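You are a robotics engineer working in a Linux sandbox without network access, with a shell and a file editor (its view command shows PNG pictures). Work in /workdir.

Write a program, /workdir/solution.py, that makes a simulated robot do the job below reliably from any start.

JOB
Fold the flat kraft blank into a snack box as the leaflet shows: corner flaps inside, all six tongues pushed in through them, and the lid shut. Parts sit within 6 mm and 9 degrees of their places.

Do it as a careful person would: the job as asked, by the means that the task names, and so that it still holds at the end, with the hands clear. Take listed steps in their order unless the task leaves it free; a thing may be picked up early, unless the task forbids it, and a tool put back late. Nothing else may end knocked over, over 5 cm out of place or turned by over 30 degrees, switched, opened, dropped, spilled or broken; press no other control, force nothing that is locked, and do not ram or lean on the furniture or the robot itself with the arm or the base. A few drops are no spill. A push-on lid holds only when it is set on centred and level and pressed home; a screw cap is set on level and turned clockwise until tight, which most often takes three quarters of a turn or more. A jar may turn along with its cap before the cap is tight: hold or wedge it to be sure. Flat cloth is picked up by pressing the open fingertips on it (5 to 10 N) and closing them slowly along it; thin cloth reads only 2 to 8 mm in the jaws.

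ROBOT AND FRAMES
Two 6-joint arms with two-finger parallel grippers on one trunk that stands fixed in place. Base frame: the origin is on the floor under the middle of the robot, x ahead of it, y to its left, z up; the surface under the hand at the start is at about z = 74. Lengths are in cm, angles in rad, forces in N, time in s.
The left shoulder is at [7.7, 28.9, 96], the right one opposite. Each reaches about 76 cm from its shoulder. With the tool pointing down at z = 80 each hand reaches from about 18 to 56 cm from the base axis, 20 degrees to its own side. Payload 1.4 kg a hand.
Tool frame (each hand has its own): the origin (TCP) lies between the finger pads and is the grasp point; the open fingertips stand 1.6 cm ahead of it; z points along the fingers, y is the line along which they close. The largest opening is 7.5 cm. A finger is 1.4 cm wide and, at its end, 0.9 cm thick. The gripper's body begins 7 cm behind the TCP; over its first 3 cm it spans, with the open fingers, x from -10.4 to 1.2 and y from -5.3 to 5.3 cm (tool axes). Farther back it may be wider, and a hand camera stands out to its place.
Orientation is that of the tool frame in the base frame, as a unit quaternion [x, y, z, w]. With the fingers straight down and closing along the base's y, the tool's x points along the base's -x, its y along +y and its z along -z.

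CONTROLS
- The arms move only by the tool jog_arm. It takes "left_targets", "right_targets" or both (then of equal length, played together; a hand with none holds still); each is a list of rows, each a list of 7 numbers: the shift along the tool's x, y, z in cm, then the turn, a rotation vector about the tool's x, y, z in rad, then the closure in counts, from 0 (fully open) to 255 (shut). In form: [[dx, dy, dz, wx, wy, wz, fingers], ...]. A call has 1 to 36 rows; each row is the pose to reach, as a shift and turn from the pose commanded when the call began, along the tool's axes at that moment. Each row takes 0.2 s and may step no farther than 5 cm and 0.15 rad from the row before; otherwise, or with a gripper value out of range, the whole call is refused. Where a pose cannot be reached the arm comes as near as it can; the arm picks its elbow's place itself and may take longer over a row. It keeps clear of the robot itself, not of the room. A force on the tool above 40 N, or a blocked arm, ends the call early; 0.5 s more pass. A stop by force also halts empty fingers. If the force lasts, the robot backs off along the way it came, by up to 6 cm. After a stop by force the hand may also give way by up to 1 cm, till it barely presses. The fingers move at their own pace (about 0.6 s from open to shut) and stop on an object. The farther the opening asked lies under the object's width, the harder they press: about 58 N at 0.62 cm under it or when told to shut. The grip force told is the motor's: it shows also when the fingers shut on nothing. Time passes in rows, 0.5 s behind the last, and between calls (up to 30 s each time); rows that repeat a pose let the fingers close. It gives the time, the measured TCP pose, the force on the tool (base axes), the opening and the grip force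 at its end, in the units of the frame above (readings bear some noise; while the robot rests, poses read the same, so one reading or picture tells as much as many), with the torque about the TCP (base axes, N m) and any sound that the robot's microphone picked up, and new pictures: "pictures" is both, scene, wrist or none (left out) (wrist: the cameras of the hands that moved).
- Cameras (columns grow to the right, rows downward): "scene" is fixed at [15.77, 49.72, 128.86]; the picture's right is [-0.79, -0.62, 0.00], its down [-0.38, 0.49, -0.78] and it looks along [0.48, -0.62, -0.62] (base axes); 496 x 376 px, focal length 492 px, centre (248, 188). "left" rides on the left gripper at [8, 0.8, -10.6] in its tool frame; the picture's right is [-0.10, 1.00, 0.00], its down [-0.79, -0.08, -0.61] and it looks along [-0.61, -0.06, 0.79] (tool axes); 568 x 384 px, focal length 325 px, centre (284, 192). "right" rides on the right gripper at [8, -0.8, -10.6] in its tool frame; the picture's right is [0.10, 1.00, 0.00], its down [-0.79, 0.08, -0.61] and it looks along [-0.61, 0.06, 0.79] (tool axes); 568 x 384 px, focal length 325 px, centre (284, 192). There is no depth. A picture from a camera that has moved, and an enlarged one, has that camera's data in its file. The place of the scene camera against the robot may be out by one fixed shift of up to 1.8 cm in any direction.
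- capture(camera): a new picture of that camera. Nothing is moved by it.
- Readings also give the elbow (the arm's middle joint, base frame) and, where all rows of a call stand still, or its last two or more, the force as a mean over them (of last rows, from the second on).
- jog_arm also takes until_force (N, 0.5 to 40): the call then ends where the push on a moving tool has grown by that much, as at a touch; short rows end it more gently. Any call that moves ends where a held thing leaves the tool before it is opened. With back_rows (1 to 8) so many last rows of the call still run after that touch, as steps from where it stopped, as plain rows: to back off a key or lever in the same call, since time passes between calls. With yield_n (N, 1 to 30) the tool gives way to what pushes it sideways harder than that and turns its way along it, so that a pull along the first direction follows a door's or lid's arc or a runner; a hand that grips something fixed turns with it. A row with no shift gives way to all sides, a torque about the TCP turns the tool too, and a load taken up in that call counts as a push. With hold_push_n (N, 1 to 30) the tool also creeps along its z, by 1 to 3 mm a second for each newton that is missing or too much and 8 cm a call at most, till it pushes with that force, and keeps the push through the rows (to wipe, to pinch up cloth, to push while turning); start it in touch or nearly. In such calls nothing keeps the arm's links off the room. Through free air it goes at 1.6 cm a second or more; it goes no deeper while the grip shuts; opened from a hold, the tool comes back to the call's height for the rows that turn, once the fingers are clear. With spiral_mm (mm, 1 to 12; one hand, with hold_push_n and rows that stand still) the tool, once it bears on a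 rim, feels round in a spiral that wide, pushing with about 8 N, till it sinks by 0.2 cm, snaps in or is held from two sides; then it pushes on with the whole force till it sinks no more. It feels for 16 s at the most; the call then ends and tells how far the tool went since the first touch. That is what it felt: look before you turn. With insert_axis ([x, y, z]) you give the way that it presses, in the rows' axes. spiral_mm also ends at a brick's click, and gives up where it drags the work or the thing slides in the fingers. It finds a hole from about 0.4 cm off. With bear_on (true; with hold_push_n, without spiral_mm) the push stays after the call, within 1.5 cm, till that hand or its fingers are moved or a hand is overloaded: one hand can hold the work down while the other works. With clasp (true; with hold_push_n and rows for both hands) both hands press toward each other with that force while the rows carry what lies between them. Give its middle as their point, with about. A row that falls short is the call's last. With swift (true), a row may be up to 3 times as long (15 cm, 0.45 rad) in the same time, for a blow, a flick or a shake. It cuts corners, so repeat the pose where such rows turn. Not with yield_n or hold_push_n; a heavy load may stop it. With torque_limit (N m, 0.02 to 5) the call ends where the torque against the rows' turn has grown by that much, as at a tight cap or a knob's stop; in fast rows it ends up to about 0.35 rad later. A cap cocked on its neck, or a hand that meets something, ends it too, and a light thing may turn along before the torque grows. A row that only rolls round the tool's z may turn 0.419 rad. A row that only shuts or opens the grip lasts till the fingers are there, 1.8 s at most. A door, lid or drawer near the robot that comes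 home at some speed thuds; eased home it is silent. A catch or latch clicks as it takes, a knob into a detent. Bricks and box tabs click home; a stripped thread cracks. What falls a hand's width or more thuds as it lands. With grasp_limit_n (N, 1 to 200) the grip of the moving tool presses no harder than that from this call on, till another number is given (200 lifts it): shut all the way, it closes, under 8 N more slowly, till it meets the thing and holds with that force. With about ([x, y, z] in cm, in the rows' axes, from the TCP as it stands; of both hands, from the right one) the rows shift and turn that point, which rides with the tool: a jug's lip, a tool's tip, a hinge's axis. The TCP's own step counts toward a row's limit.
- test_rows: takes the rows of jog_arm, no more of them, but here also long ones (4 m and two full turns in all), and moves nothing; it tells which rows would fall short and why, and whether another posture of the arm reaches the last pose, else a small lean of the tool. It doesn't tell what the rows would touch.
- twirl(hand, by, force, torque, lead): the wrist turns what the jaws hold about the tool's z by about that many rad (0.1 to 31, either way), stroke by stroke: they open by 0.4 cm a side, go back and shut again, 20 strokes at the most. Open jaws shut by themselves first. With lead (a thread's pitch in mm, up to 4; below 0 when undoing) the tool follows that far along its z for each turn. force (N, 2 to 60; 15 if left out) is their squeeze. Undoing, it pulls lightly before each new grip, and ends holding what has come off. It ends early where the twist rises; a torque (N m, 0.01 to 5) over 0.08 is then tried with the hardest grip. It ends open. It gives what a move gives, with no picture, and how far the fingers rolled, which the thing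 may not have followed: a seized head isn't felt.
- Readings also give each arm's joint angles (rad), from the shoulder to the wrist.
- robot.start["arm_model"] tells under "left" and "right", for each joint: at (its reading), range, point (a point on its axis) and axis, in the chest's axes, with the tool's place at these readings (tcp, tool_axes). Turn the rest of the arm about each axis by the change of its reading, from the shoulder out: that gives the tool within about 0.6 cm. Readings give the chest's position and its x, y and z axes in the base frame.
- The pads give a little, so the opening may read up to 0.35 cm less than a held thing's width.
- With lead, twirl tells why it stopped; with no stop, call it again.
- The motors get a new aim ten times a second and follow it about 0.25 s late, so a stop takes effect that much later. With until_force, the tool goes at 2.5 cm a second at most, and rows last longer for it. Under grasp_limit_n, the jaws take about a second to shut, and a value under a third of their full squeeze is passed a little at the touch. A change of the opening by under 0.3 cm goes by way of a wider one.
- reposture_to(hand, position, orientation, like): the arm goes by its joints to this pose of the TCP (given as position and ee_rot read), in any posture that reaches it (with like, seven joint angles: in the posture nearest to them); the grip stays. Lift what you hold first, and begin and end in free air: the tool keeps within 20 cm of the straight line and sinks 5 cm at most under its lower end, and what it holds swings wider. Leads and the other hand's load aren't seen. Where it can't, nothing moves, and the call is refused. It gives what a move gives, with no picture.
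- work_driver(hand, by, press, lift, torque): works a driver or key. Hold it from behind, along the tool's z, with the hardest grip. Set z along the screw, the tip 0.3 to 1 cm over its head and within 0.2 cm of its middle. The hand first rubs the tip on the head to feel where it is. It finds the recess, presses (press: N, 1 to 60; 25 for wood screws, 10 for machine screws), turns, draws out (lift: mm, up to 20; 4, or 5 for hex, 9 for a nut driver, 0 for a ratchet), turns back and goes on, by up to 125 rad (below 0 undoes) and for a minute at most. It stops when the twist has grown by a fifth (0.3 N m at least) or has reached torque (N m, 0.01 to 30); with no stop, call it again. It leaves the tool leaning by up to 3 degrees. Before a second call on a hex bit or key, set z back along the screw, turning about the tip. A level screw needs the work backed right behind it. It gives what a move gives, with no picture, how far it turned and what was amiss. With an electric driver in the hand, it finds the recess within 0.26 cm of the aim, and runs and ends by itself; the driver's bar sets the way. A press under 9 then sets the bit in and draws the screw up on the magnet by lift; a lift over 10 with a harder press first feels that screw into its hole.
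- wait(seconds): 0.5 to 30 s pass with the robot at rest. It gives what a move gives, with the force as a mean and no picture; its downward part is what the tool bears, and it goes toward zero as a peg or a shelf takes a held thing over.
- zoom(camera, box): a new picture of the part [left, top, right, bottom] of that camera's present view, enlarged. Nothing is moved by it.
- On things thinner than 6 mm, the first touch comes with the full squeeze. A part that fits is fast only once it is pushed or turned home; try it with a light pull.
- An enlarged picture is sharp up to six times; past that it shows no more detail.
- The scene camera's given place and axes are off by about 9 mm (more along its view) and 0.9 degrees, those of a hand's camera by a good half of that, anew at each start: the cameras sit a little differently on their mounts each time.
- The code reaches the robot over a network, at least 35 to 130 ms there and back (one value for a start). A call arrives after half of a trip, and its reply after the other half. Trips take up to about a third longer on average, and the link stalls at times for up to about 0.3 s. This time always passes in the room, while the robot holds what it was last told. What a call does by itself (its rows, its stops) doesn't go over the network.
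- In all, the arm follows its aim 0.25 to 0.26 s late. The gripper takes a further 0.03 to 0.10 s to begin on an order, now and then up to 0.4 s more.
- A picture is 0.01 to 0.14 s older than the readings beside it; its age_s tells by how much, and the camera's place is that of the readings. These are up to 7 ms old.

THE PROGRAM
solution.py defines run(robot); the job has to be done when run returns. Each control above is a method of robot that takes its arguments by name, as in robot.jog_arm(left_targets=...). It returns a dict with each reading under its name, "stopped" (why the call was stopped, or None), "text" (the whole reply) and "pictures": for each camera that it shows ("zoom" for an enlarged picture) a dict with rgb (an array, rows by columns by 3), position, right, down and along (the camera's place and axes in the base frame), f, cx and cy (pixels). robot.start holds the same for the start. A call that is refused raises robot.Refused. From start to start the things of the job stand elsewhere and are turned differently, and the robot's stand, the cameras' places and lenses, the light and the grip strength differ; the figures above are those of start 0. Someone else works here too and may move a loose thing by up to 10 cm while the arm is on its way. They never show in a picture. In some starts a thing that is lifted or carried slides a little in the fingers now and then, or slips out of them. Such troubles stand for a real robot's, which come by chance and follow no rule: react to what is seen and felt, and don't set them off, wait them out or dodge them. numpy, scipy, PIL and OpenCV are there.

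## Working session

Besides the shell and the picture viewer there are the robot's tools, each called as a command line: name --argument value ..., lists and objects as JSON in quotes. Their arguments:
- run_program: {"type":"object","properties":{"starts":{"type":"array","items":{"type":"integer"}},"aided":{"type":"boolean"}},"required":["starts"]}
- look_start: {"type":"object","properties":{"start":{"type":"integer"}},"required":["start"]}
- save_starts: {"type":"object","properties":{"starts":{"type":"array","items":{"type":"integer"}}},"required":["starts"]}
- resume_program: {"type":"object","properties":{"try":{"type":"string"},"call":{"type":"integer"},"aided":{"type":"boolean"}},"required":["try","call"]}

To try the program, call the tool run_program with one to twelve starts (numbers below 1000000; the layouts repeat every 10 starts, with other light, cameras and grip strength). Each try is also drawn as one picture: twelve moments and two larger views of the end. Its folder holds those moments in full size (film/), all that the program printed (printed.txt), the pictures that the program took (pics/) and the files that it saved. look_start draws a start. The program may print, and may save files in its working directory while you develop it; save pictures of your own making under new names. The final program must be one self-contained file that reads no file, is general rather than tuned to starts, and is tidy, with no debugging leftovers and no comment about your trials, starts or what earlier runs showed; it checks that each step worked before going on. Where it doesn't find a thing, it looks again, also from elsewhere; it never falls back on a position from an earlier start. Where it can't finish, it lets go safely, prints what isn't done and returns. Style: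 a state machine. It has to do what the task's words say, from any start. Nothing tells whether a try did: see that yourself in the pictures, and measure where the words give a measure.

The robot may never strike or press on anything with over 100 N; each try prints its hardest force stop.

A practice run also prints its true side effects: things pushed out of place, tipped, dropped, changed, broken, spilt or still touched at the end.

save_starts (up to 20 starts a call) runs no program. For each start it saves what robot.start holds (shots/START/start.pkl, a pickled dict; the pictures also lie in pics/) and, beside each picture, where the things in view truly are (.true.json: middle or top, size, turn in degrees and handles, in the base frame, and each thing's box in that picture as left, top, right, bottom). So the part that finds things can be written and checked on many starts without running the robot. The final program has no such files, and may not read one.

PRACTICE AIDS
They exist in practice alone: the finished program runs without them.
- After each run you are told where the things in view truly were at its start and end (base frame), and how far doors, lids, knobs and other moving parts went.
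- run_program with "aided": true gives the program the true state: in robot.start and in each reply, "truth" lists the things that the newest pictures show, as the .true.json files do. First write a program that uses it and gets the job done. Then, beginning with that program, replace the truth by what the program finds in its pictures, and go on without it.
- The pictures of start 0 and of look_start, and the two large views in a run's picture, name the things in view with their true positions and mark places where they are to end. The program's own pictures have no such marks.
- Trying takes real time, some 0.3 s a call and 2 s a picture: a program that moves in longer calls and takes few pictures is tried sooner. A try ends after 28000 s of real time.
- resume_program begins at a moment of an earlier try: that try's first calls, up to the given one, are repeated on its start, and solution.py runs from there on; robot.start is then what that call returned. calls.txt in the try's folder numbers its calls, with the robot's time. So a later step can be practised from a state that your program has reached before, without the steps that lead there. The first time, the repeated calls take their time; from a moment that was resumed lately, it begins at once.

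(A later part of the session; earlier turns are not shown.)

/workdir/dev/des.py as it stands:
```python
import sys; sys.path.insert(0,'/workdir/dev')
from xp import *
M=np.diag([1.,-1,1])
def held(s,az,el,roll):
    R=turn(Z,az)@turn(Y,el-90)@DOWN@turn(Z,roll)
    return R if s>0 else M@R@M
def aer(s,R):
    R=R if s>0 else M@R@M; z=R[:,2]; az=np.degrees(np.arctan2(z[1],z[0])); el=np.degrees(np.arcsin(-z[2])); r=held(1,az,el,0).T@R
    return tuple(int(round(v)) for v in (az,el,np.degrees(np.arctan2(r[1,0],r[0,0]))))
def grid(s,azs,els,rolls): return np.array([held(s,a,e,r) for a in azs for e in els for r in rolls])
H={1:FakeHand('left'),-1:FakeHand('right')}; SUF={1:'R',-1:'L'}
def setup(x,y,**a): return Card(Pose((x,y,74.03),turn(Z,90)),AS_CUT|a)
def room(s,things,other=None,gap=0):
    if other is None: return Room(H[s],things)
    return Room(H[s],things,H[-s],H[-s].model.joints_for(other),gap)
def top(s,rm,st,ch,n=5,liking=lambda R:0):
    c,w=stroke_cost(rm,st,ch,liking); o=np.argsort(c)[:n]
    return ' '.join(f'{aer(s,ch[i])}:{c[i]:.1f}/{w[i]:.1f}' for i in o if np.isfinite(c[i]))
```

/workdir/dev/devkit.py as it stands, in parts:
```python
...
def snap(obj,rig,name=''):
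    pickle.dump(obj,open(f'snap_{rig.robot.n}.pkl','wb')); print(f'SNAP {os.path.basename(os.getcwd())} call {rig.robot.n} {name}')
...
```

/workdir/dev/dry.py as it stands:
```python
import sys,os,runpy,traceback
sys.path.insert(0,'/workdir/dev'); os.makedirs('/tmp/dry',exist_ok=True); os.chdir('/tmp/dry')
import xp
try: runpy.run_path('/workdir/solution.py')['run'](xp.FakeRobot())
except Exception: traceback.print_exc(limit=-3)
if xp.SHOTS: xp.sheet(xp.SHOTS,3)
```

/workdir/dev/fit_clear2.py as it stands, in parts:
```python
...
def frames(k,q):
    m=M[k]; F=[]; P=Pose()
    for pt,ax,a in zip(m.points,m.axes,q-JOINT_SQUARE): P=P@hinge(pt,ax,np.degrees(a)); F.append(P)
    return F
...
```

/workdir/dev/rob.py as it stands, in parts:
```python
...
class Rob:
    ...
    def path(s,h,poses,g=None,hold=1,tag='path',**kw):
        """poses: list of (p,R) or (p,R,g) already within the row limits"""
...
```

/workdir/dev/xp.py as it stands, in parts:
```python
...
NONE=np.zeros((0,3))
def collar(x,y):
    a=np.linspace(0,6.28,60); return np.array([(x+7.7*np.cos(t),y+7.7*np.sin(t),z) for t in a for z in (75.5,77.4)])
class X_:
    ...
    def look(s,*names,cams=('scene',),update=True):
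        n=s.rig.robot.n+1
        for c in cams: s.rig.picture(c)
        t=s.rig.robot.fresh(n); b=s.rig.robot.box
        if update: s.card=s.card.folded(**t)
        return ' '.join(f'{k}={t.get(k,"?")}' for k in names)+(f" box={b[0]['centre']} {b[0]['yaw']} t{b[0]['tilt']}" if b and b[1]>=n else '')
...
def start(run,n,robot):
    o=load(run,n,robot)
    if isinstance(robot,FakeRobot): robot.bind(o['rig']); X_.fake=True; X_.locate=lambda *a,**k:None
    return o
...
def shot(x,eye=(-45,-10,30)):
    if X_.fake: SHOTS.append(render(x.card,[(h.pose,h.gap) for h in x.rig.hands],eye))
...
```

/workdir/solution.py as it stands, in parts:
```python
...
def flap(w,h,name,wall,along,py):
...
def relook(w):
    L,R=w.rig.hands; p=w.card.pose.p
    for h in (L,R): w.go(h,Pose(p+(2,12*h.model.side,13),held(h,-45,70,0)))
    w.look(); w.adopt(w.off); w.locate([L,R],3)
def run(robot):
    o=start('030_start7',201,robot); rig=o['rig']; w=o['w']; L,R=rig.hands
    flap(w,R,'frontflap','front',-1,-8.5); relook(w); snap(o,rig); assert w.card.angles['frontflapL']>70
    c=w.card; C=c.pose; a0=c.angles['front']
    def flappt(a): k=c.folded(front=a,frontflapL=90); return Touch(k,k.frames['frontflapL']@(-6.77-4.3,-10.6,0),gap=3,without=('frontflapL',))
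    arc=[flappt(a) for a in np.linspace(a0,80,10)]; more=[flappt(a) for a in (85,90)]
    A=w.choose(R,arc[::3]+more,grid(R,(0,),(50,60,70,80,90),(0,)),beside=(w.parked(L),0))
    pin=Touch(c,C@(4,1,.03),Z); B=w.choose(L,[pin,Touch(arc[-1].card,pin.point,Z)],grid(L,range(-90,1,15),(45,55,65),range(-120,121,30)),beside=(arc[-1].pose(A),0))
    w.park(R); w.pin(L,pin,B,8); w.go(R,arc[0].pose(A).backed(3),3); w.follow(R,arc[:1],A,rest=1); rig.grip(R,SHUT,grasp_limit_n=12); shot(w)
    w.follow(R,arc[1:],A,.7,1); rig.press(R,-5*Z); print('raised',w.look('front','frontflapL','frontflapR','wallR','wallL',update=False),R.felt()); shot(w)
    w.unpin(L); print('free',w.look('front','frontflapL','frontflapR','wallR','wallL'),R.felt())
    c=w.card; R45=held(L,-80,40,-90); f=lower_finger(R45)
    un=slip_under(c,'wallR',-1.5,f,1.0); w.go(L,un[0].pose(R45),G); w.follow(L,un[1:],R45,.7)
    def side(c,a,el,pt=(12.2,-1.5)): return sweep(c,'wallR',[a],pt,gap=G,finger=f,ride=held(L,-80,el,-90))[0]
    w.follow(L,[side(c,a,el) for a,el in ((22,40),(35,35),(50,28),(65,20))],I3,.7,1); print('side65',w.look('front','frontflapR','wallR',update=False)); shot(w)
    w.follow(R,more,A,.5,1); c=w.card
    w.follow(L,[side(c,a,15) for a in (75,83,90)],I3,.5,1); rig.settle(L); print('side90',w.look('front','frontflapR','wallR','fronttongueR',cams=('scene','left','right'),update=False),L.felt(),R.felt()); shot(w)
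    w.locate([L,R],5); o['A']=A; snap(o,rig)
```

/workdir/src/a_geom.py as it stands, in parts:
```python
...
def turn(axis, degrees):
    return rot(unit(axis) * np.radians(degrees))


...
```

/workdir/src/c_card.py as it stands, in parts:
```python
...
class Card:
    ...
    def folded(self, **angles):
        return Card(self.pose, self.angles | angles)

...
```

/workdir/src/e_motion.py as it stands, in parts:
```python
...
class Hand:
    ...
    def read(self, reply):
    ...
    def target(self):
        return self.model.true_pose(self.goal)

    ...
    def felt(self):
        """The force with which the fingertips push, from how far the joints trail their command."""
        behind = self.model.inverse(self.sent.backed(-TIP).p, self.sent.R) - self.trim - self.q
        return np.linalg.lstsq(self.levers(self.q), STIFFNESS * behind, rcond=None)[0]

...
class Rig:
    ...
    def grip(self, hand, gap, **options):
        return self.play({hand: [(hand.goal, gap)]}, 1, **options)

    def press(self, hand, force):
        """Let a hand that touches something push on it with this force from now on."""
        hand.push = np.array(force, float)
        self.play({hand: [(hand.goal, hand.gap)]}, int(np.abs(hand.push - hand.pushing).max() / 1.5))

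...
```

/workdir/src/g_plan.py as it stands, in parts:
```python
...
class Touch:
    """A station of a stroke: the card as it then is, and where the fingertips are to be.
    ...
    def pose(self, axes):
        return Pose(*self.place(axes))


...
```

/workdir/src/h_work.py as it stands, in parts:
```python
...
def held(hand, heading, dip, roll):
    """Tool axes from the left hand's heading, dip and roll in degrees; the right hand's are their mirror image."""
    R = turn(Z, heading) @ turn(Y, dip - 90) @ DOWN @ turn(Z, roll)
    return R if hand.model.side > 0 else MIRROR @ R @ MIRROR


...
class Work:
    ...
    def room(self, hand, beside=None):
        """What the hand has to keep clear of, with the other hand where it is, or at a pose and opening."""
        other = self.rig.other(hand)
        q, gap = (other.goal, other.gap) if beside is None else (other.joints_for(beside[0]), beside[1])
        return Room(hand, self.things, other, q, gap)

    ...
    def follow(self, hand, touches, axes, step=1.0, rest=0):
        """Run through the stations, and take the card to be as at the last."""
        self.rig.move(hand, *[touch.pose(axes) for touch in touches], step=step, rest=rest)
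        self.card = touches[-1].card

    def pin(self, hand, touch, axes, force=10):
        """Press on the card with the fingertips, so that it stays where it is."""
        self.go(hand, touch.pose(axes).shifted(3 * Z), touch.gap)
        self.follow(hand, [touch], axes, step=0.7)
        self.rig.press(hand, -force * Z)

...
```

```bash
cd /workdir; cat > /tmp/t2.py <<'E'
import sys; sys.path.insert(0,'/workdir/dev')
from des import *
from h_work import carry,glide,on_panel
for bx,by in ((42,0),(45,-3),(47,5),(49,5),(49,0),(42,9)):
    c=setup(bx,by,front=8,frontflapL=90,frontflapR=90,backflapL=90,backflapR=90); C=c.pose
    print(bx,by)
    for s in (1,-1):
        rm=room(s,collar(43.5 if bx<45 else 53.5,by-30))
        for xx in (-2,1):
          out=[]
          for roll in (0,180):
            ch=np.array([turn(Z,-s*yw)@held(s,-90,el,roll) for el in (35,45,55,65,75,85) for yw in (0,)])
            f=np.sign(ch[0][0,1])
            st=[]
            for a in (8,30,60,88):
                k=c.folded(front=a); e=k.frames['front']@(s*xx,-12,0)
                st.append(Touch(k,e+X*(.45+(.8 if a==8 else 0))-Z*(.55 if a==8 else .9),Z,7.5 if a<20 else 3,f,without=('front',)))
            out.append(top(s,rm,st,ch,3))
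          print('  ',s,xx,*out,sep=' | ')
E
python3 /tmp/t2.py
```

```text
42 0
   | 1 | -2 | (-90, 65, 0):-0.3/-1.1 (-90, 55, 0):-0.2/-0.7 (-90, 45, 0):2.1/0.6 | 
   | 1 | 1 | (-90, 65, 0):-0.2/-0.8 (-90, 75, 0):-0.1/-1.2 (-90, 55, 0):2.1/0.7 | 
   | -1 | -2 | (-90, 65, 0):-0.3/-1.1 (-90, 55, 0):-0.2/-0.7 (-90, 45, 0):2.1/0.6 | 
   | -1 | 1 | (-90, 65, 0):-0.2/-0.8 (-90, 75, 0):-0.1/-1.2 (-90, 55, 0):2.1/0.7 | 
45 -3
   | 1 | -2 | (-90, 45, 0):2.1/0.6 | 
   | 1 | 1 | (-90, 55, 0):2.2/0.7 (-90, 45, 0):4.2/1.3 | 
   | -1 | -2 | (-90, 55, 0):-0.2/-0.7 (-90, 45, 0):2.1/0.6 | (-90, 65, 180):6.8/1.9
   | -1 | 1 | (-90, 65, 0):-0.2/-0.8 (-90, 55, 0):2.1/0.7 (-90, 45, 0):4.2/1.3 | (-90, 65, 180):5.3/1.5 (-90, 75, 180):5.4/1.5 (-90, 55, 180):6.1/1.8
47 5
   | 1 | -2 | (-90, 55, 0):-0.1/-0.7 (-90, 45, 0):2.1/0.6 | (-90, 75, 180):5.4/1.4 (-90, 65, 180):6.6/1.9
   | 1 | 1 | (-90, 55, 0):2.1/0.7 (-90, 45, 0):4.2/1.3 | (-90, 65, 180):5.2/1.5 (-90, 75, 180):5.3/1.5 (-90, 55, 180):5.9/1.8
   | -1 | -2 |  | 
   | -1 | 1 | (-90, 45, 0):4.5/1.3 | 
49 5
   | 1 | -2 | (-90, 45, 0):2.4/0.6 | 
   | 1 | 1 | (-90, 45, 0):4.3/1.3 | (-90, 65, 180):5.4/1.5 (-90, 55, 180):5.9/1.8
   | -1 | -2 |  | 
   | -1 | 1 |  | 
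49 0
   | 1 | -2 |  | 
   | 1 | 1 |  | (-90, 55, 180):6.4/1.8
   | -1 | -2 |  | 
   | -1 | 1 |  | (-90, 55, 180):6.4/1.8
42 9
   | 1 | -2 | (-90, 65, 0):-0.3/-1.1 (-90, 55, 0):-0.2/-0.7 (-90, 75, 0):0.1/0.0 | (-90, 85, 180):2.6/0.6 (-90, 75, 180):5.0/1.4 (-90, 65, 180):6.5/1.9
   | 1 | 1 | (-90, 75, 0):-0.3/-1.2 (-90, 65, 0):-0.2/-0.8 (-90, 85, 0):1.1/0.3 | (-90, 65, 180):5.0/1.5 (-90, 75, 180):5.1/1.5 (-90, 85, 180):5.6/1.6
   | -1 | -2 | (-90, 45, 0):2.1/0.6 | 
   | -1 | 1 | (-90, 55, 0):2.2/0.7 (-90, 45, 0):4.2/1.3 | 
```

```bash
cd /workdir; cp solution.py dev/exp_flap.py; cat > /tmp/t3.py <<'E'
import sys; sys.path.insert(0,'/workdir/dev')
from des import *
for bx,by in ((42,0),(49,5)):
  for back in (0,36):
    c=setup(bx,by,front=8,frontflapL=90,frontflapR=90,backflapL=90,backflapR=90,back=back); C=c.pose
    def flappt(a): k=c.folded(front=a,frontflapL=90); return Touch(k,k.frames['frontflapL']@(-6.77-4.5,-11.0,0),gap=3,without=('frontflapL',))
    arc=[flappt(a) for a in (8,35,60,90)]
    print(bx,by,back,top(-1,room(-1,NONE),arc,grid(-1,(0,),range(40,91,10),(0,)),6))
    for dip in (50,70):
      rm=room(1,NONE,arc[-1].pose(held(-1,0,dip,0)),0)
      for x,y in ((1,-4),(2,-3),(3,-2),(4,-1),(4,1),(2,0)):
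        print('   ',dip,x,y,top(1,rm,[Touch(t.card,C@(x,y,.03),Z) for t in arc],grid(1,range(-90,16,15),(45,55,65,75),range(-120,121,30)),4))
E
python3 /tmp/t3.py
```

```text
42 0 0 (0, 50, 0):-0.3/-2.4 (0, 60, 0):-0.3/-2.4 (0, 70, 0):-0.3/-1.8 (0, 80, 0):-0.2/-1.4 (0, 40, 0):1.4/0.4
    50 1 -4 (-45, 55, -30):4.8/1.5 (-30, 55, -30):4.9/1.5 (-30, 55, -60):5.4/1.6 (-75, 55, 30):5.5/1.7
    50 2 -3 (-30, 55, -30):4.0/1.2 (-45, 65, -30):4.1/1.2 (-45, 55, 0):4.8/1.5 (-60, 65, -30):4.8/1.5
    50 3 -2 (-60, 45, 60):4.0/1.2 (-60, 45, 30):4.4/1.3 (-60, 45, -60):4.5/1.4 (-30, 45, -60):4.5/1.4
    50 4 -1 (-45, 55, 90):2.9/0.9 (-45, 45, 60):3.5/1.1 (-60, 55, 90):3.6/1.0 (-45, 45, 30):3.6/1.1
    50 4 1 (-60, 45, 30):0.3/0.1 (-45, 45, 0):1.2/0.4 (-60, 45, 60):1.6/0.5 (-45, 55, 90):1.6/0.5
    50 2 0 (-60, 55, 90):1.1/0.3 (-30, 45, -30):3.0/0.9 (-45, 45, -30):3.1/0.9 (-45, 55, -30):3.3/1.0
    70 1 -4 (-45, 45, 90):3.2/1.0 (-15, 45, -30):4.5/1.4 (-60, 55, 90):5.2/1.5 (-15, 45, -60):5.3/1.6
    70 2 -3 (-45, 55, 90):3.5/1.1 (-30, 45, 90):4.4/1.3 (-15, 45, -30):4.5/1.4 (-45, 45, 90):4.9/1.5
    70 3 -2 (-45, 55, 90):2.0/0.6 (-60, 45, 60):4.0/1.2 (-45, 45, 60):4.1/1.2 (-45, 45, 30):4.4/1.3
    70 4 -1 (-45, 55, 90):1.4/0.4 (-45, 65, 90):2.5/0.7 (-30, 55, 90):3.3/1.0 (-45, 45, 60):3.5/1.1
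    70 4 1 (-60, 45, 30):0.3/0.1 (0, 45, -30):0.3/0.1 (-60, 65, 90):0.4/0.0 (-75, 65, 60):0.9/0.3
    70 2 0 (-60, 55, 90):1.1/0.3 (-60, 45, 60):1.1/0.3 (-75, 55, 60):1.4/0.4 (-15, 45, -30):1.6/0.5
42 0 36 (0, 70, 0):-0.3/-1.8 (0, 60, 0):-0.3/-1.3 (0, 80, 0):-0.2/-1.4 (0, 50, 0):3.5/1.1
    50 1 -4 (-30, 55, -30):4.9/1.5 (-30, 55, -60):5.4/1.6 (-75, 55, 30):5.5/1.7 (-45, 45, 0):5.5/1.7
    50 2 -3 (-45, 65, -30):4.1/1.2 (-45, 55, 0):4.8/1.5 (-60, 65, -30):4.8/1.5 (-30, 65, -30):5.2/1.6
    50 3 -2 (-60, 45, 60):4.2/1.3 (-60, 45, 30):4.4/1.3 (-45, 75, -30):4.6/1.4 (-75, 55, 30):4.7/1.4
    50 4 -1 (-15, 65, -60):4.3/1.3 (-75, 75, -30):4.3/1.3 (-60, 75, -30):4.3/1.3 (-45, 75, -30):4.3/1.3
    50 4 1 (-75, 55, 60):1.8/0.5 (-75, 45, 30):2.8/0.8 (-45, 55, -120):3.2/1.0 (-60, 55, -120):3.3/1.0
    50 2 0 (-60, 65, -30):4.1/1.2 (-60, 45, 0):4.1/1.2 (-75, 65, -30):4.8/1.5 (-60, 55, -120):5.0/1.5
    70 1 -4 (-45, 45, 90):4.3/1.3 (-60, 55, 90):5.2/1.5 (-15, 45, -60):5.3/1.6 (-30, 55, -60):5.4/1.6
    70 2 -3 (-45, 55, 90):4.8/1.5 (-15, 55, -60):5.3/1.6 (-45, 45, -90):5.4/1.6 (-30, 65, -60):5.4/1.6
    70 3 -2 (-60, 45, 60):4.2/1.3 (-60, 45, 30):4.4/1.3 (0, 55, -60):4.4/1.3 (-45, 45, 30):4.5/1.4
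    70 4 -1 (-45, 65, 90):4.1/1.2 (-15, 65, -60):4.3/1.3 (-60, 55, 60):4.4/1.3 (-75, 65, 60):4.4/1.3
    70 4 1 (-75, 65, 60):0.9/0.3 (-75, 55, 60):1.8/0.5 (-75, 45, 30):2.8/0.8 (-60, 55, 30):2.8/0.8
    70 2 0 (-75, 55, 60):2.8/0.8 (-90, 65, 60):3.8/1.0 (-60, 45, 0):4.0/1.2 (-60, 55, 60):4.2/1.3
49 5 0 (0, 50, 0):-0.3/-2.4 (0, 60, 0):-0.1/-2.4 (0, 40, 0):1.4/0.4
    50 1 -4 (-30, 55, -30):4.5/1.4 (-45, 55, -30):4.8/1.5 (-30, 55, -60):5.4/1.6 (-75, 55, 30):5.5/1.7
    50 2 -3 (-30, 65, -30):3.7/1.1 (-30, 55, -30):4.0/1.2 (-45, 65, -30):4.1/1.2 (-45, 55, 0):4.8/1.5
    50 3 -2 (-60, 45, 60):4.0/1.2 (-60, 45, 30):4.4/1.3 (-30, 45, 0):4.5/1.4 (-60, 45, -60):4.5/1.4
    50 4 -1 (-45, 55, 90):2.9/0.9 (-45, 45, 60):3.5/1.1 (-45, 45, 30):3.6/1.1 (-15, 45, -60):4.1/1.3
    50 4 1 (-60, 45, 30):0.3/0.1 (-45, 45, 0):1.2/0.4 (-60, 45, 60):1.6/0.5 (-45, 55, 90):1.7/0.5
    50 2 0 (-30, 45, -30):2.6/0.8 (-60, 65, -30):2.7/0.8 (-45, 45, -30):3.1/0.9 (-45, 55, -30):3.3/1.0
    70 1 -4 (-45, 45, 90):3.2/1.0 (-15, 45, -30):4.0/1.2 (-45, 55, -30):4.8/1.5 (-15, 55, -60):5.3/1.6
    70 2 -3 (-45, 55, 90):3.5/1.1 (0, 45, -30):4.3/1.3 (-30, 45, 90):4.4/1.3 (-15, 45, -30):4.5/1.4
    70 3 -2 (-45, 55, 90):2.1/0.6 (0, 45, -30):3.8/1.2 (-60, 45, 60):4.0/1.2 (-45, 45, 60):4.1/1.2
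    70 4 -1 (-30, 55, 90):0.8/0.3 (-45, 55, 90):1.5/0.4 (-45, 65, 90):1.9/0.6 (-45, 45, 60):3.5/1.1
    70 4 1 (-60, 45, 30):0.3/0.1 (0, 45, -30):0.3/0.1 (-60, 55, 60):0.9/0.3 (-75, 65, 60):1.1/0.3
    70 2 0 (-60, 45, 60):1.1/0.3 (0, 45, -60):1.3/0.4 (-15, 45, -30):1.6/0.5 (-75, 55, 60):1.6/0.4
49 5 36 (0, 60, 0):-0.1/-1.3 (0, 50, 0):3.5/1.1
    50 1 -4 (-30, 55, -30):4.8/1.4 (-30, 55, -60):5.4/1.6 (-75, 55, 30):5.5/1.7 (-45, 45, 0):5.5/1.7
    50 2 -3 (-30, 65, -30):3.7/1.1 (-45, 65, -30):4.1/1.2 (-45, 55, 0):4.8/1.5 (-60, 65, -30):4.8/1.5
    50 3 -2 (-60, 45, 60):4.2/1.3 (-60, 45, 30):4.4/1.3 (-75, 55, 30):4.7/1.4 (-30, 65, -30):4.7/1.4
    50 4 -1 (-15, 65, -60):4.3/1.3 (-45, 75, -30):4.3/1.3 (-60, 75, -30):4.3/1.3 (-60, 55, 60):4.4/1.3
    50 4 1 (-75, 55, 60):2.0/0.5 (-75, 45, 30):2.8/0.8 (-45, 55, -120):3.2/1.0 (-60, 55, -120):3.3/1.0
    50 2 0 (-60, 65, -30):2.7/0.8 (-60, 45, 0):4.1/1.2 (-45, 65, -30):4.6/1.4 (-75, 65, -30):4.8/1.5
    70 1 -4 (-45, 45, 90):4.3/1.3 (-15, 45, -60):5.3/1.6 (-15, 55, -60):5.3/1.6 (-15, 45, -90):5.4/1.6
    70 2 -3 (-45, 55, 90):3.5/1.1 (0, 55, -60):5.3/1.6 (-15, 55, -60):5.3/1.6 (-15, 55, -90):5.4/1.6
    70 3 -2 (-60, 45, 60):4.2/1.3 (-60, 45, 30):4.4/1.3 (0, 55, -60):4.4/1.3 (-45, 45, 30):4.5/1.4
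    70 4 -1 (-45, 65, 90):4.2/1.2 (-15, 65, -60):4.3/1.3 (-60, 55, 60):4.4/1.3 (-15, 55, -60):4.4/1.3
    70 4 1 (-75, 65, 60):1.1/0.3 (-75, 55, 60):2.0/0.5 (-75, 45, 30):2.8/0.8 (-60, 55, 30):2.8/0.8
    70 2 0 (-75, 55, 60):2.9/0.8 (-60, 45, 0):4.0/1.2 (-60, 55, 60):4.2/1.3 (-45, 45, 30):4.5/1.4
```

```bash
cd /workdir; python3 - <<'E'
s=open('/workdir/dev/exp_flap.py').read()
s=s.replace("start('030_start7',201,robot)","start('033_start7',227,robot)").replace("    flap(w,R,'frontflap','front',-1,-8.5); relook(w); snap(o,rig); assert w.card.angles['frontflapL']>70\n","")
s=s.replace("(-6.77-4.3,-10.6,0)","(-6.77-4.7,-10.9,0)").replace("grid(R,(0,),(50,60,70,80,90),(0,))","grid(R,(0,),(60,),(0,))")
s=s.replace("w.pin(L,pin,B,8)","w.pin(L,pin,B,12)").replace("rig.grip(R,SHUT,grasp_limit_n=12); shot(w)","rig.grip(R,SHUT,grasp_limit_n=3); shot(w); print('grip',R.opening,w.look('front','frontflapL',update=False))")
s=s.replace("    w.follow(R,arc[1:],A,.7,1); rig.press(R,-5*Z);","""    for k in (1,4,7): w.follow(R,arc[k:k+3],A,.7,1); print('  ',w.card.angles['front'],w.look('front','frontflapL',update=False),R.felt(),R.pose.p-R.target.p)
    assert X_.fake or rig.robot.truth['front'][0]>60
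    rig.grip(R,SHUT,grasp_limit_n=30); rig.press(R,-5*Z);""")
open('/workdir/solution.py','w').write(s)
E
python3 dev/dry.py | tail -4
```

```text
free front=? frontflapL=? frontflapR=? wallR=? wallL=? [ 1.09  0.33 -1.27]
side65 front=? frontflapR=? wallR=?
side90 front=? frontflapR=? wallR=? fronttongueR=? [0.04 0.02 0.06] [ 1.1   0.34 -1.33]
SNAP dry call 257 
```

resume_program --try "033_start7" --call 227 --aided true

```text
start 7: the program crashed; ended at 367 s after 14 calls; force stops 0; side effects: kraft is still touched; kraft left front ear is still touched; picture: runs/034_start7/film.png
truly, at the start (base frame, cm): kraft snack box middle [44.6, -4.2, 74.0], turned -1.0 degrees; kraft snack box left back tongue middle [33.1, 0.0, 75.0], turned to -0.0 degrees (shut 65.0, open 0.0); kraft snack box left lid skirt middle [36.1, 13.9, 74.3], turned to 12.0 degrees (shut 90.0, open 0.0); kraft snack box left back corner flap middle [36.3, 4.5, 74.0], turned to 0.0 degrees (shut 90.0, open 0.0); kraft snack box left lid tongue middle [35.9, 17.7, 74.4], turned to -0.0 degrees (shut 36.0, open 0.0); kraft snack box left front corner flap middle [34.7, -12.6, 74.7], turned to -0.0 degrees (shut 90.0, open 0.0); kraft snack box left front tongue middle [32.9, -7.8, 75.0], turned to -0.0 degrees (shut 65.0, open 0.0); kraft snack box left lid corner flap middle [36.1, 21.2, 74.3], turned to -0.0 degrees (shut 90.0, open 0.0); kraft snack box left wall middle [34.7, -4.0, 74.7], turned to 11.9 degrees (shut 90.0, open 0.0); kraft snack box front wall middle [44.3, -13.0, 74.7], turned to 11.8 degrees (shut 90.0, open 0.0); kraft snack box lid middle [45.0, 13.7, 74.0], turned to -0.0 degrees (shut 90.0, open 0.0); kraft snack box back wall middle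 [44.8, 4.7, 74.0], turned to -0.0 degrees (shut 90.0, open 0.0); large gold collar middle [43.5, -30.0, 75.7], turned -90.0 degrees; kraft snack box lid lip middle [45.2, 21.0, 74.4], turned to 12.0 degrees (shut 90.0, open 0.0); kraft snack box right front corner flap middle [54.0, -13.1, 74.7], turned to -0.0 degrees (shut 90.0, open 0.0); kraft snack box right back corner flap middle [53.2, 4.0, 74.0], turned to 0.0 degrees (shut 90.0, open 0.0)
truly, at the end (base frame, cm): kraft snack box middle [41.6, 1.1, 74.0], turned 89.0 degrees; kraft snack box left front corner flap middle [47.0, -5.8, 78.2], turned to 91.0 degrees (shut 90.0, open 0.0); kraft snack box right wall middle [41.9, 10.9, 74.7], turned to 11.7 degrees (shut 90.0, open 0.0); kraft snack box right back corner flap middle [33.3, 9.8, 74.1], turned to 0.5 degrees (shut 90.0, open 0.0); kraft snack box left front tongue middle [45.2, -10.2, 76.0], turned to -0.0 degrees (shut 65.0, open 0.0); kraft snack box right front corner flap middle [47.4, 7.7, 78.2], turned to 89.4 degrees (shut 90.0, open 0.0); kraft snack box right front tongue middle [45.8, 12.6, 75.0], turned to -0.0 degrees (shut 65.0, open 0.0); kraft snack box back wall middle [32.7, 1.3, 74.0], turned to 0.0 degrees (shut 90.0, open 0.0); kraft snack box left wall middle [41.4, -8.5, 75.3], turned to 24.4 degrees (shut 90.0, open 0.0); kraft snack box front wall middle [49.4, 0.9, 76.4], turned to 47.7 degrees (shut 90.0, open 0.0); kraft snack box left back tongue middle [37.4, -10.0, 76.0], turned to -0.0 degrees (shut 65.0, open 0.0); kraft snack box left back corner flap middle [32.9, -7.1, 74.1], turned to 0.1 degrees (shut 90.0, open 0.0); kraft snack box right lid skirt middle [24.0, 10.5, 73.4], turned to 12.0 degrees (shut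 90.0, open 0.0); kraft snack box lid middle [23.7, 1.6, 73.1], turned to -9.8 degrees (shut 90.0, open 0.0); kraft snack box left lid skirt middle [23.5, -7.4, 73.4], turned to 12.0 degrees (shut 90.0, open 0.0); kraft snack box right lid corner flap middle [16.8, 10.8, 72.1], turned to -0.0 degrees (shut 90.0, open 0.0)
truly, parts that move: kraft snack box left back tongue turns from 65 (shut) to 0 (open) degrees: -0 at the start, -0 to -0 on the way, -0 at the end; kraft snack box left lid skirt turns from 90 (shut) to 0 (open) degrees: 12 at the start, 12 to 12 on the way, 12 at the end; kraft snack box left back corner flap turns from 90 (shut) to 0 (open) degrees: 0 at the start, 0 to 0.6 on the way, 0.1 at the end; kraft snack box left lid tongue turns from 36 (shut) to 0 (open) degrees: -0 at the start, -0 to -0 on the way, -0 at the end; kraft snack box left front corner flap turns from 90 (shut) to 0 (open) degrees: -0 at the start, -0 to 149.2 on the way, 91 at the end; kraft snack box left front tongue turns from 65 (shut) to 0 (open) degrees: -0 at the start, -0 to -0 on the way, -0 at the end; kraft snack box left lid corner flap turns from 90 (shut) to 0 (open) degrees: -0 at the start, -0 to -0 on the way, -0 at the end; kraft snack box left wall turns from 90 (shut) to 0 (open) degrees: 11.9 at the start, 11.9 to 24.6 on the way, 24.4 at the end
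   choose right (0, 60, 0) -0.3 -2.4
   choose left (-45, 45, 60) -0.1 -0.5
grip 0.17 front=7.8 frontflapL=91.8 box=[42.1, 1.3, 74.0] 94.0 t0
   31.140442223432736 front=26.3 frontflapL=91.8 box=[42.0, 1.2, 74.0] 93.0 t0 [-0.2  -0.04  0.97] [ 0.21  0.01 -0.24]
   55.570221111716364 front=44.5 frontflapL=92.3 box=[42.0, 1.2, 74.0] 93.0 t0 [-1.26 -0.63  1.09] [0.47 0.12 0.04]
   80.0 front=47.7 frontflapL=91.0 box=[41.6, 1.1, 74.0] 89.0 t0 [-2.64  0.92 -0.48] [ 1.88 -0.21  1.  ]
Traceback (most recent call last):
  File "solution.py", line 35, in run
    assert X_.fake or rig.robot.truth['front'][0]>60
           ^^^^^^^^^^^^^^^^^^^^^^^^^^^^^^^^^^^^^^^^^
AssertionError
```

```bash
cd /workdir; python3 - <<'E'
s=open('/workdir/solution.py').read()
s=s.replace("C@(4,1,.03)","C@(2.5,1.5,.03)").replace("w.pin(L,pin,B,12)","w.pin(L,pin,B,20)").replace("grasp_limit_n=3)","grasp_limit_n=2.5)").replace("(-6.77-4.7,-10.9,0)","(-6.77-4.8,-11.0,0)")
s=s.replace("for k in (1,4,7): w.follow(R,arc[k:k+3],A,.7,1);","for k in (1,4,7): R.push=-Z*{1:0,4:2,7:3}[k]; w.follow(R,arc[k:k+3],A,.7,1);")
open('/workdir/solution.py','w').write(s)
E
python3 dev/dry.py | head -3
```

```text
   choose right (0, 60, 0) -0.3 -2.6
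   choose left (-75, 55, 60) -0.2 -0.5
grip 0.0 front=? frontflapL=?
```

resume_program --try "033_start7" --call 227 --aided true

```text
start 7: the program crashed; ended at 356 s after 4 calls; force stops 0; side effects: none; picture: runs/035_start7/film.png
truly, at the start (base frame, cm): kraft snack box middle [44.6, -4.2, 74.0], turned -1.0 degrees; kraft snack box left back tongue middle [33.1, 0.0, 75.0], turned to -0.0 degrees (shut 65.0, open 0.0); kraft snack box left lid skirt middle [36.1, 13.9, 74.3], turned to 12.0 degrees (shut 90.0, open 0.0); kraft snack box left back corner flap middle [36.3, 4.5, 74.0], turned to 0.0 degrees (shut 90.0, open 0.0); kraft snack box left lid tongue middle [35.9, 17.7, 74.4], turned to -0.0 degrees (shut 36.0, open 0.0); kraft snack box left front corner flap middle [34.7, -12.6, 74.7], turned to -0.0 degrees (shut 90.0, open 0.0); kraft snack box left front tongue middle [32.9, -7.8, 75.0], turned to -0.0 degrees (shut 65.0, open 0.0); kraft snack box left lid corner flap middle [36.1, 21.2, 74.3], turned to -0.0 degrees (shut 90.0, open 0.0); kraft snack box left wall middle [34.7, -4.0, 74.7], turned to 11.9 degrees (shut 90.0, open 0.0); kraft snack box front wall middle [44.3, -13.0, 74.7], turned to 11.8 degrees (shut 90.0, open 0.0); kraft snack box lid middle [45.0, 13.7, 74.0], turned to -0.0 degrees (shut 90.0, open 0.0); kraft snack box back wall middle [44.8, 4.7, 74.0], turned to -0.0 degrees (shut 90.0, open 0.0); large gold collar middle [43.5, -30.0, 75.7], turned -90.0 degrees; kraft snack box lid lip middle [45.2, 21.0, 74.4], turned to 12.0 degrees (shut 90.0, open 0.0); kraft snack box right front corner flap middle [54.0, -13.1, 74.7], turned to -0.0 degrees (shut 90.0, open 0.0); kraft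 snack box right back corner flap middle [53.2, 4.0, 74.0], turned to 0.0 degrees (shut 90.0, open 0.0)
truly, at the end (base frame, cm): kraft snack box middle [42.3, 1.1, 74.1], turned 94.0 degrees; kraft snack box right wall middle [41.6, 10.9, 74.7], turned to 11.7 degrees (shut 90.0, open 0.0); kraft snack box back wall middle [33.4, 0.5, 74.1], turned to -0.4 degrees (shut 90.0, open 0.0); kraft snack box right back tongue middle [37.6, 12.3, 75.0], turned to -0.0 degrees (shut 65.0, open 0.0); kraft snack box right back corner flap middle [33.2, 8.9, 74.1], turned to 0.2 degrees (shut 90.0, open 0.0); kraft snack box right front tongue middle [45.4, 12.9, 75.0], turned to -0.0 degrees (shut 65.0, open 0.0); kraft snack box right front corner flap middle [50.0, 8.4, 77.3], turned to 89.4 degrees (shut 90.0, open 0.0); kraft snack box front wall middle [51.1, 1.7, 74.5], turned to 8.2 degrees (shut 90.0, open 0.0); kraft snack box left wall middle [42.9, -8.5, 75.3], turned to 24.4 degrees (shut 90.0, open 0.0); kraft snack box left back corner flap middle [34.4, -7.9, 74.1], turned to 0.5 degrees (shut 90.0, open 0.0); kraft snack box left front corner flap middle [50.9, -5.3, 77.3], turned to 86.1 degrees (shut 90.0, open 0.0); kraft snack box left back tongue middle [39.1, -10.4, 76.0], turned to -0.0 degrees (shut 65.0, open 0.0); kraft snack box left front tongue middle [46.9, -9.9, 76.0], turned to -0.0 degrees (shut 65.0, open 0.0); kraft snack box lid middle [24.4, -0.1, 73.0], turned to -10.2 degrees (shut 90.0, open 0.0); kraft snack box right lid skirt middle [23.8, 8.8, 73.3], turned to 12.0 degrees (shut 90.0, open 0.0); large gold collar middle [43.5, -30.0, 75.7], turned -90.0 degrees
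truly, parts that move: kraft snack box left back tongue turns from 65 (shut) to 0 (open) degrees: -0 at the start, -0 to -0 on the way, -0 at the end; kraft snack box left lid skirt turns from 90 (shut) to 0 (open) degrees: 12 at the start, 12 to 12 on the way, 12 at the end; kraft snack box left back corner flap turns from 90 (shut) to 0 (open) degrees: 0 at the start, 0 to 0.5 on the way, 0.5 at the end; kraft snack box left lid tongue turns from 36 (shut) to 0 (open) degrees: -0 at the start, -0 to -0 on the way, -0 at the end; kraft snack box left front corner flap turns from 90 (shut) to 0 (open) degrees: -0 at the start, -0 to 86.5 on the way, 86.1 at the end; kraft snack box left front tongue turns from 65 (shut) to 0 (open) degrees: -0 at the start, -0 to -0 on the way, -0 at the end; kraft snack box left lid corner flap turns from 90 (shut) to 0 (open) degrees: -0 at the start, -0 to -0 on the way, -0 at the end; kraft snack box left wall turns from 90 (shut) to 0 (open) degrees: 11.9 at the start, 11.9 to 24.5 on the way, 24.4 at the end
   choose right (0, 60, 0) -0.3 -2.6
   choose left (-75, 55, 60) -0.2 -0.5
  NOTE 231 stopped in row 14 (left hand): the arm was blocked (hand on something outside); the commanded pose is now the measured one ['stops so far: 1', 'stopped in row 14 (left hand): the arm was blocked (hand on something outside); the commanded pose is now the measured one']
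Traceback (most recent call last):
  File "solution.py", line 33, in run
    w.park(R); w.pin(L,pin,B,20); w.go(R,arc[0].pose(A).backed(3),3); w.follow(R,arc[:1],A,rest=1); rig.grip(R,SHUT,grasp_limit_n=2.5); shot(w); print('grip',R.opening,w.look('front','frontflapL',update=False))
               ~~~~~^^^^^^^^^^^^
  File "/workdir/src/h_work.py", line 65, in pin
    self.rig.press(hand, -force * Z)
    ~~~~~~~~~~~~~~^^^^^^^^^^^^^^^^^^
  File "/workdir/src/e_motion.py", line 146, in press
    self.play({hand: [(hand.goal, hand.gap)]}, int(np.abs(hand.push - hand.pushing).max() / 1.5))
    ~~~~~~~~~^^^^^^^^^^^^^^^^^^^^^^^^^^^^^^^^^^^^^^^^^^^^^^^^^^^^^^^^^^^^^^^^^^^^^^^^^^^^^^^^^^^^
  File "/workdir/src/e_motion.py", line 131, in play
    raise Trouble(f"a move ended early: {reply['stopped'] or reply['text']}")
e_motion.Trouble: a move ended early: stopped in row 14 (left hand): the arm was blocked (hand on something outside); the commanded pose is now the measured one
```

```bash
cd /workdir; sed -i 's/w.pin(L,pin,B,20)/w.pin(L,pin,B,14)/' solution.py
```

```text
(no output)
```

resume_program --try "033_start7" --call 227 --aided true

```text
start 7: the program crashed; ended at 368 s after 14 calls; force stops 0; side effects: kraft is still touched; kraft left front ear is still touched; picture: runs/036_start7/film.png
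truly, at the start (base frame, cm): kraft snack box middle [44.6, -4.2, 74.0], turned -1.0 degrees; kraft snack box left back tongue middle [33.1, 0.0, 75.0], turned to -0.0 degrees (shut 65.0, open 0.0); kraft snack box left lid skirt middle [36.1, 13.9, 74.3], turned to 12.0 degrees (shut 90.0, open 0.0); kraft snack box left back corner flap middle [36.3, 4.5, 74.0], turned to 0.0 degrees (shut 90.0, open 0.0); kraft snack box left lid tongue middle [35.9, 17.7, 74.4], turned to -0.0 degrees (shut 36.0, open 0.0); kraft snack box left front corner flap middle [34.7, -12.6, 74.7], turned to -0.0 degrees (shut 90.0, open 0.0); kraft snack box left front tongue middle [32.9, -7.8, 75.0], turned to -0.0 degrees (shut 65.0, open 0.0); kraft snack box left lid corner flap middle [36.1, 21.2, 74.3], turned to -0.0 degrees (shut 90.0, open 0.0); kraft snack box left wall middle [34.7, -4.0, 74.7], turned to 11.9 degrees (shut 90.0, open 0.0); kraft snack box front wall middle [44.3, -13.0, 74.7], turned to 11.8 degrees (shut 90.0, open 0.0); kraft snack box lid middle [45.0, 13.7, 74.0], turned to -0.0 degrees (shut 90.0, open 0.0); kraft snack box back wall middle [44.8, 4.7, 74.0], turned to -0.0 degrees (shut 90.0, open 0.0); large gold collar middle [43.5, -30.0, 75.7], turned -90.0 degrees; kraft snack box lid lip middle [45.2, 21.0, 74.4], turned to 12.0 degrees (shut 90.0, open 0.0); kraft snack box right front corner flap middle [54.0, -13.1, 74.7], turned to -0.0 degrees (shut 90.0, open 0.0); kraft snack box right back corner flap middle [53.2, 4.0, 74.0], turned to 0.0 degrees (shut 90.0, open 0.0)
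truly, at the end (base frame, cm): kraft snack box middle [41.6, 1.0, 74.0], turned 85.0 degrees; kraft snack box left front corner flap middle [47.2, -6.2, 78.1], turned to 90.5 degrees (shut 90.0, open 0.0); kraft snack box right wall middle [42.4, 10.9, 74.7], turned to 11.9 degrees (shut 90.0, open 0.0); kraft snack box back wall middle [32.7, 1.7, 74.0], turned to 0.0 degrees (shut 90.0, open 0.0); kraft snack box left front tongue middle [44.6, -10.5, 76.0], turned to -0.0 degrees (shut 65.0, open 0.0); kraft snack box right back tongue middle [38.6, 12.9, 75.0], turned to -0.0 degrees (shut 65.0, open 0.0); kraft snack box right back corner flap middle [33.8, 10.1, 74.1], turned to 1.5 degrees (shut 90.0, open 0.0); kraft snack box right front corner flap middle [48.3, 7.3, 78.1], turned to 89.2 degrees (shut 90.0, open 0.0); kraft snack box front wall middle [49.7, 0.4, 76.0], turned to 39.0 degrees (shut 90.0, open 0.0); kraft snack box left wall middle [40.8, -8.6, 75.3], turned to 24.1 degrees (shut 90.0, open 0.0); kraft snack box right front tongue middle [46.4, 12.3, 75.0], turned to -0.0 degrees (shut 65.0, open 0.0); kraft snack box left back tongue middle [36.8, -9.9, 76.0], turned to -0.0 degrees (shut 65.0, open 0.0); kraft snack box left back corner flap middle [32.4, -6.7, 74.1], turned to 0.5 degrees (shut 90.0, open 0.0); kraft snack box lid middle [23.7, 2.5, 73.1], turned to -9.6 degrees (shut 90.0, open 0.0); kraft snack box right lid skirt middle [24.4, 11.4, 73.4], turned to 12.0 degrees (shut 90.0, open 0.0); kraft snack box left lid skirt middle [23.0, -6.5, 73.4], turned to 12.0 degrees (shut 90.0, open 0.0)
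truly, parts that move: kraft snack box left back tongue turns from 65 (shut) to 0 (open) degrees: -0 at the start, -0 to -0 on the way, -0 at the end; kraft snack box left lid skirt turns from 90 (shut) to 0 (open) degrees: 12 at the start, 12 to 12 on the way, 12 at the end; kraft snack box left back corner flap turns from 90 (shut) to 0 (open) degrees: 0 at the start, 0 to 0.5 on the way, 0.5 at the end; kraft snack box left lid tongue turns from 36 (shut) to 0 (open) degrees: -0 at the start, -0 to -0 on the way, -0 at the end; kraft snack box left front corner flap turns from 90 (shut) to 0 (open) degrees: -0 at the start, -0 to 91.6 on the way, 90.5 at the end; kraft snack box left front tongue turns from 65 (shut) to 0 (open) degrees: -0 at the start, -0 to -0 on the way, -0 at the end; kraft snack box left lid corner flap turns from 90 (shut) to 0 (open) degrees: -0 at the start, -0 to -0 on the way, -0 at the end; kraft snack box left wall turns from 90 (shut) to 0 (open) degrees: 11.9 at the start, 11.9 to 24.5 on the way, 24.1 at the end
   choose right (0, 60, 0) -0.3 -2.6
   choose left (-75, 55, 60) -0.2 -0.5
grip 0.03 front=7.7 frontflapL=91.6 box=[42.2, 1.3, 74.0] 94.0 t0
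   31.140442223432736 front=11.7 frontflapL=89.3 box=[41.8, 1.1, 74.3] 88.0 t2 [-3.47  0.31  3.57] [ 1.16 -0.65 -0.49]
   55.570221111716364 front=27.6 frontflapL=90.5 box=[41.6, 1.1, 74.1] 86.0 t1 [-5.24  0.3   2.05] [ 1.77 -0.76 -0.11]
   80.0 front=39.0 frontflapL=90.5 box=[41.6, 1.0, 74.0] 85.0 t0 [-4.18  1.88 -2.02] [ 2.88 -0.64  1.06]
Traceback (most recent call last):
  File "solution.py", line 35, in run
    assert X_.fake or rig.robot.truth['front'][0]>60
           ^^^^^^^^^^^^^^^^^^^^^^^^^^^^^^^^^^^^^^^^^
AssertionError
```

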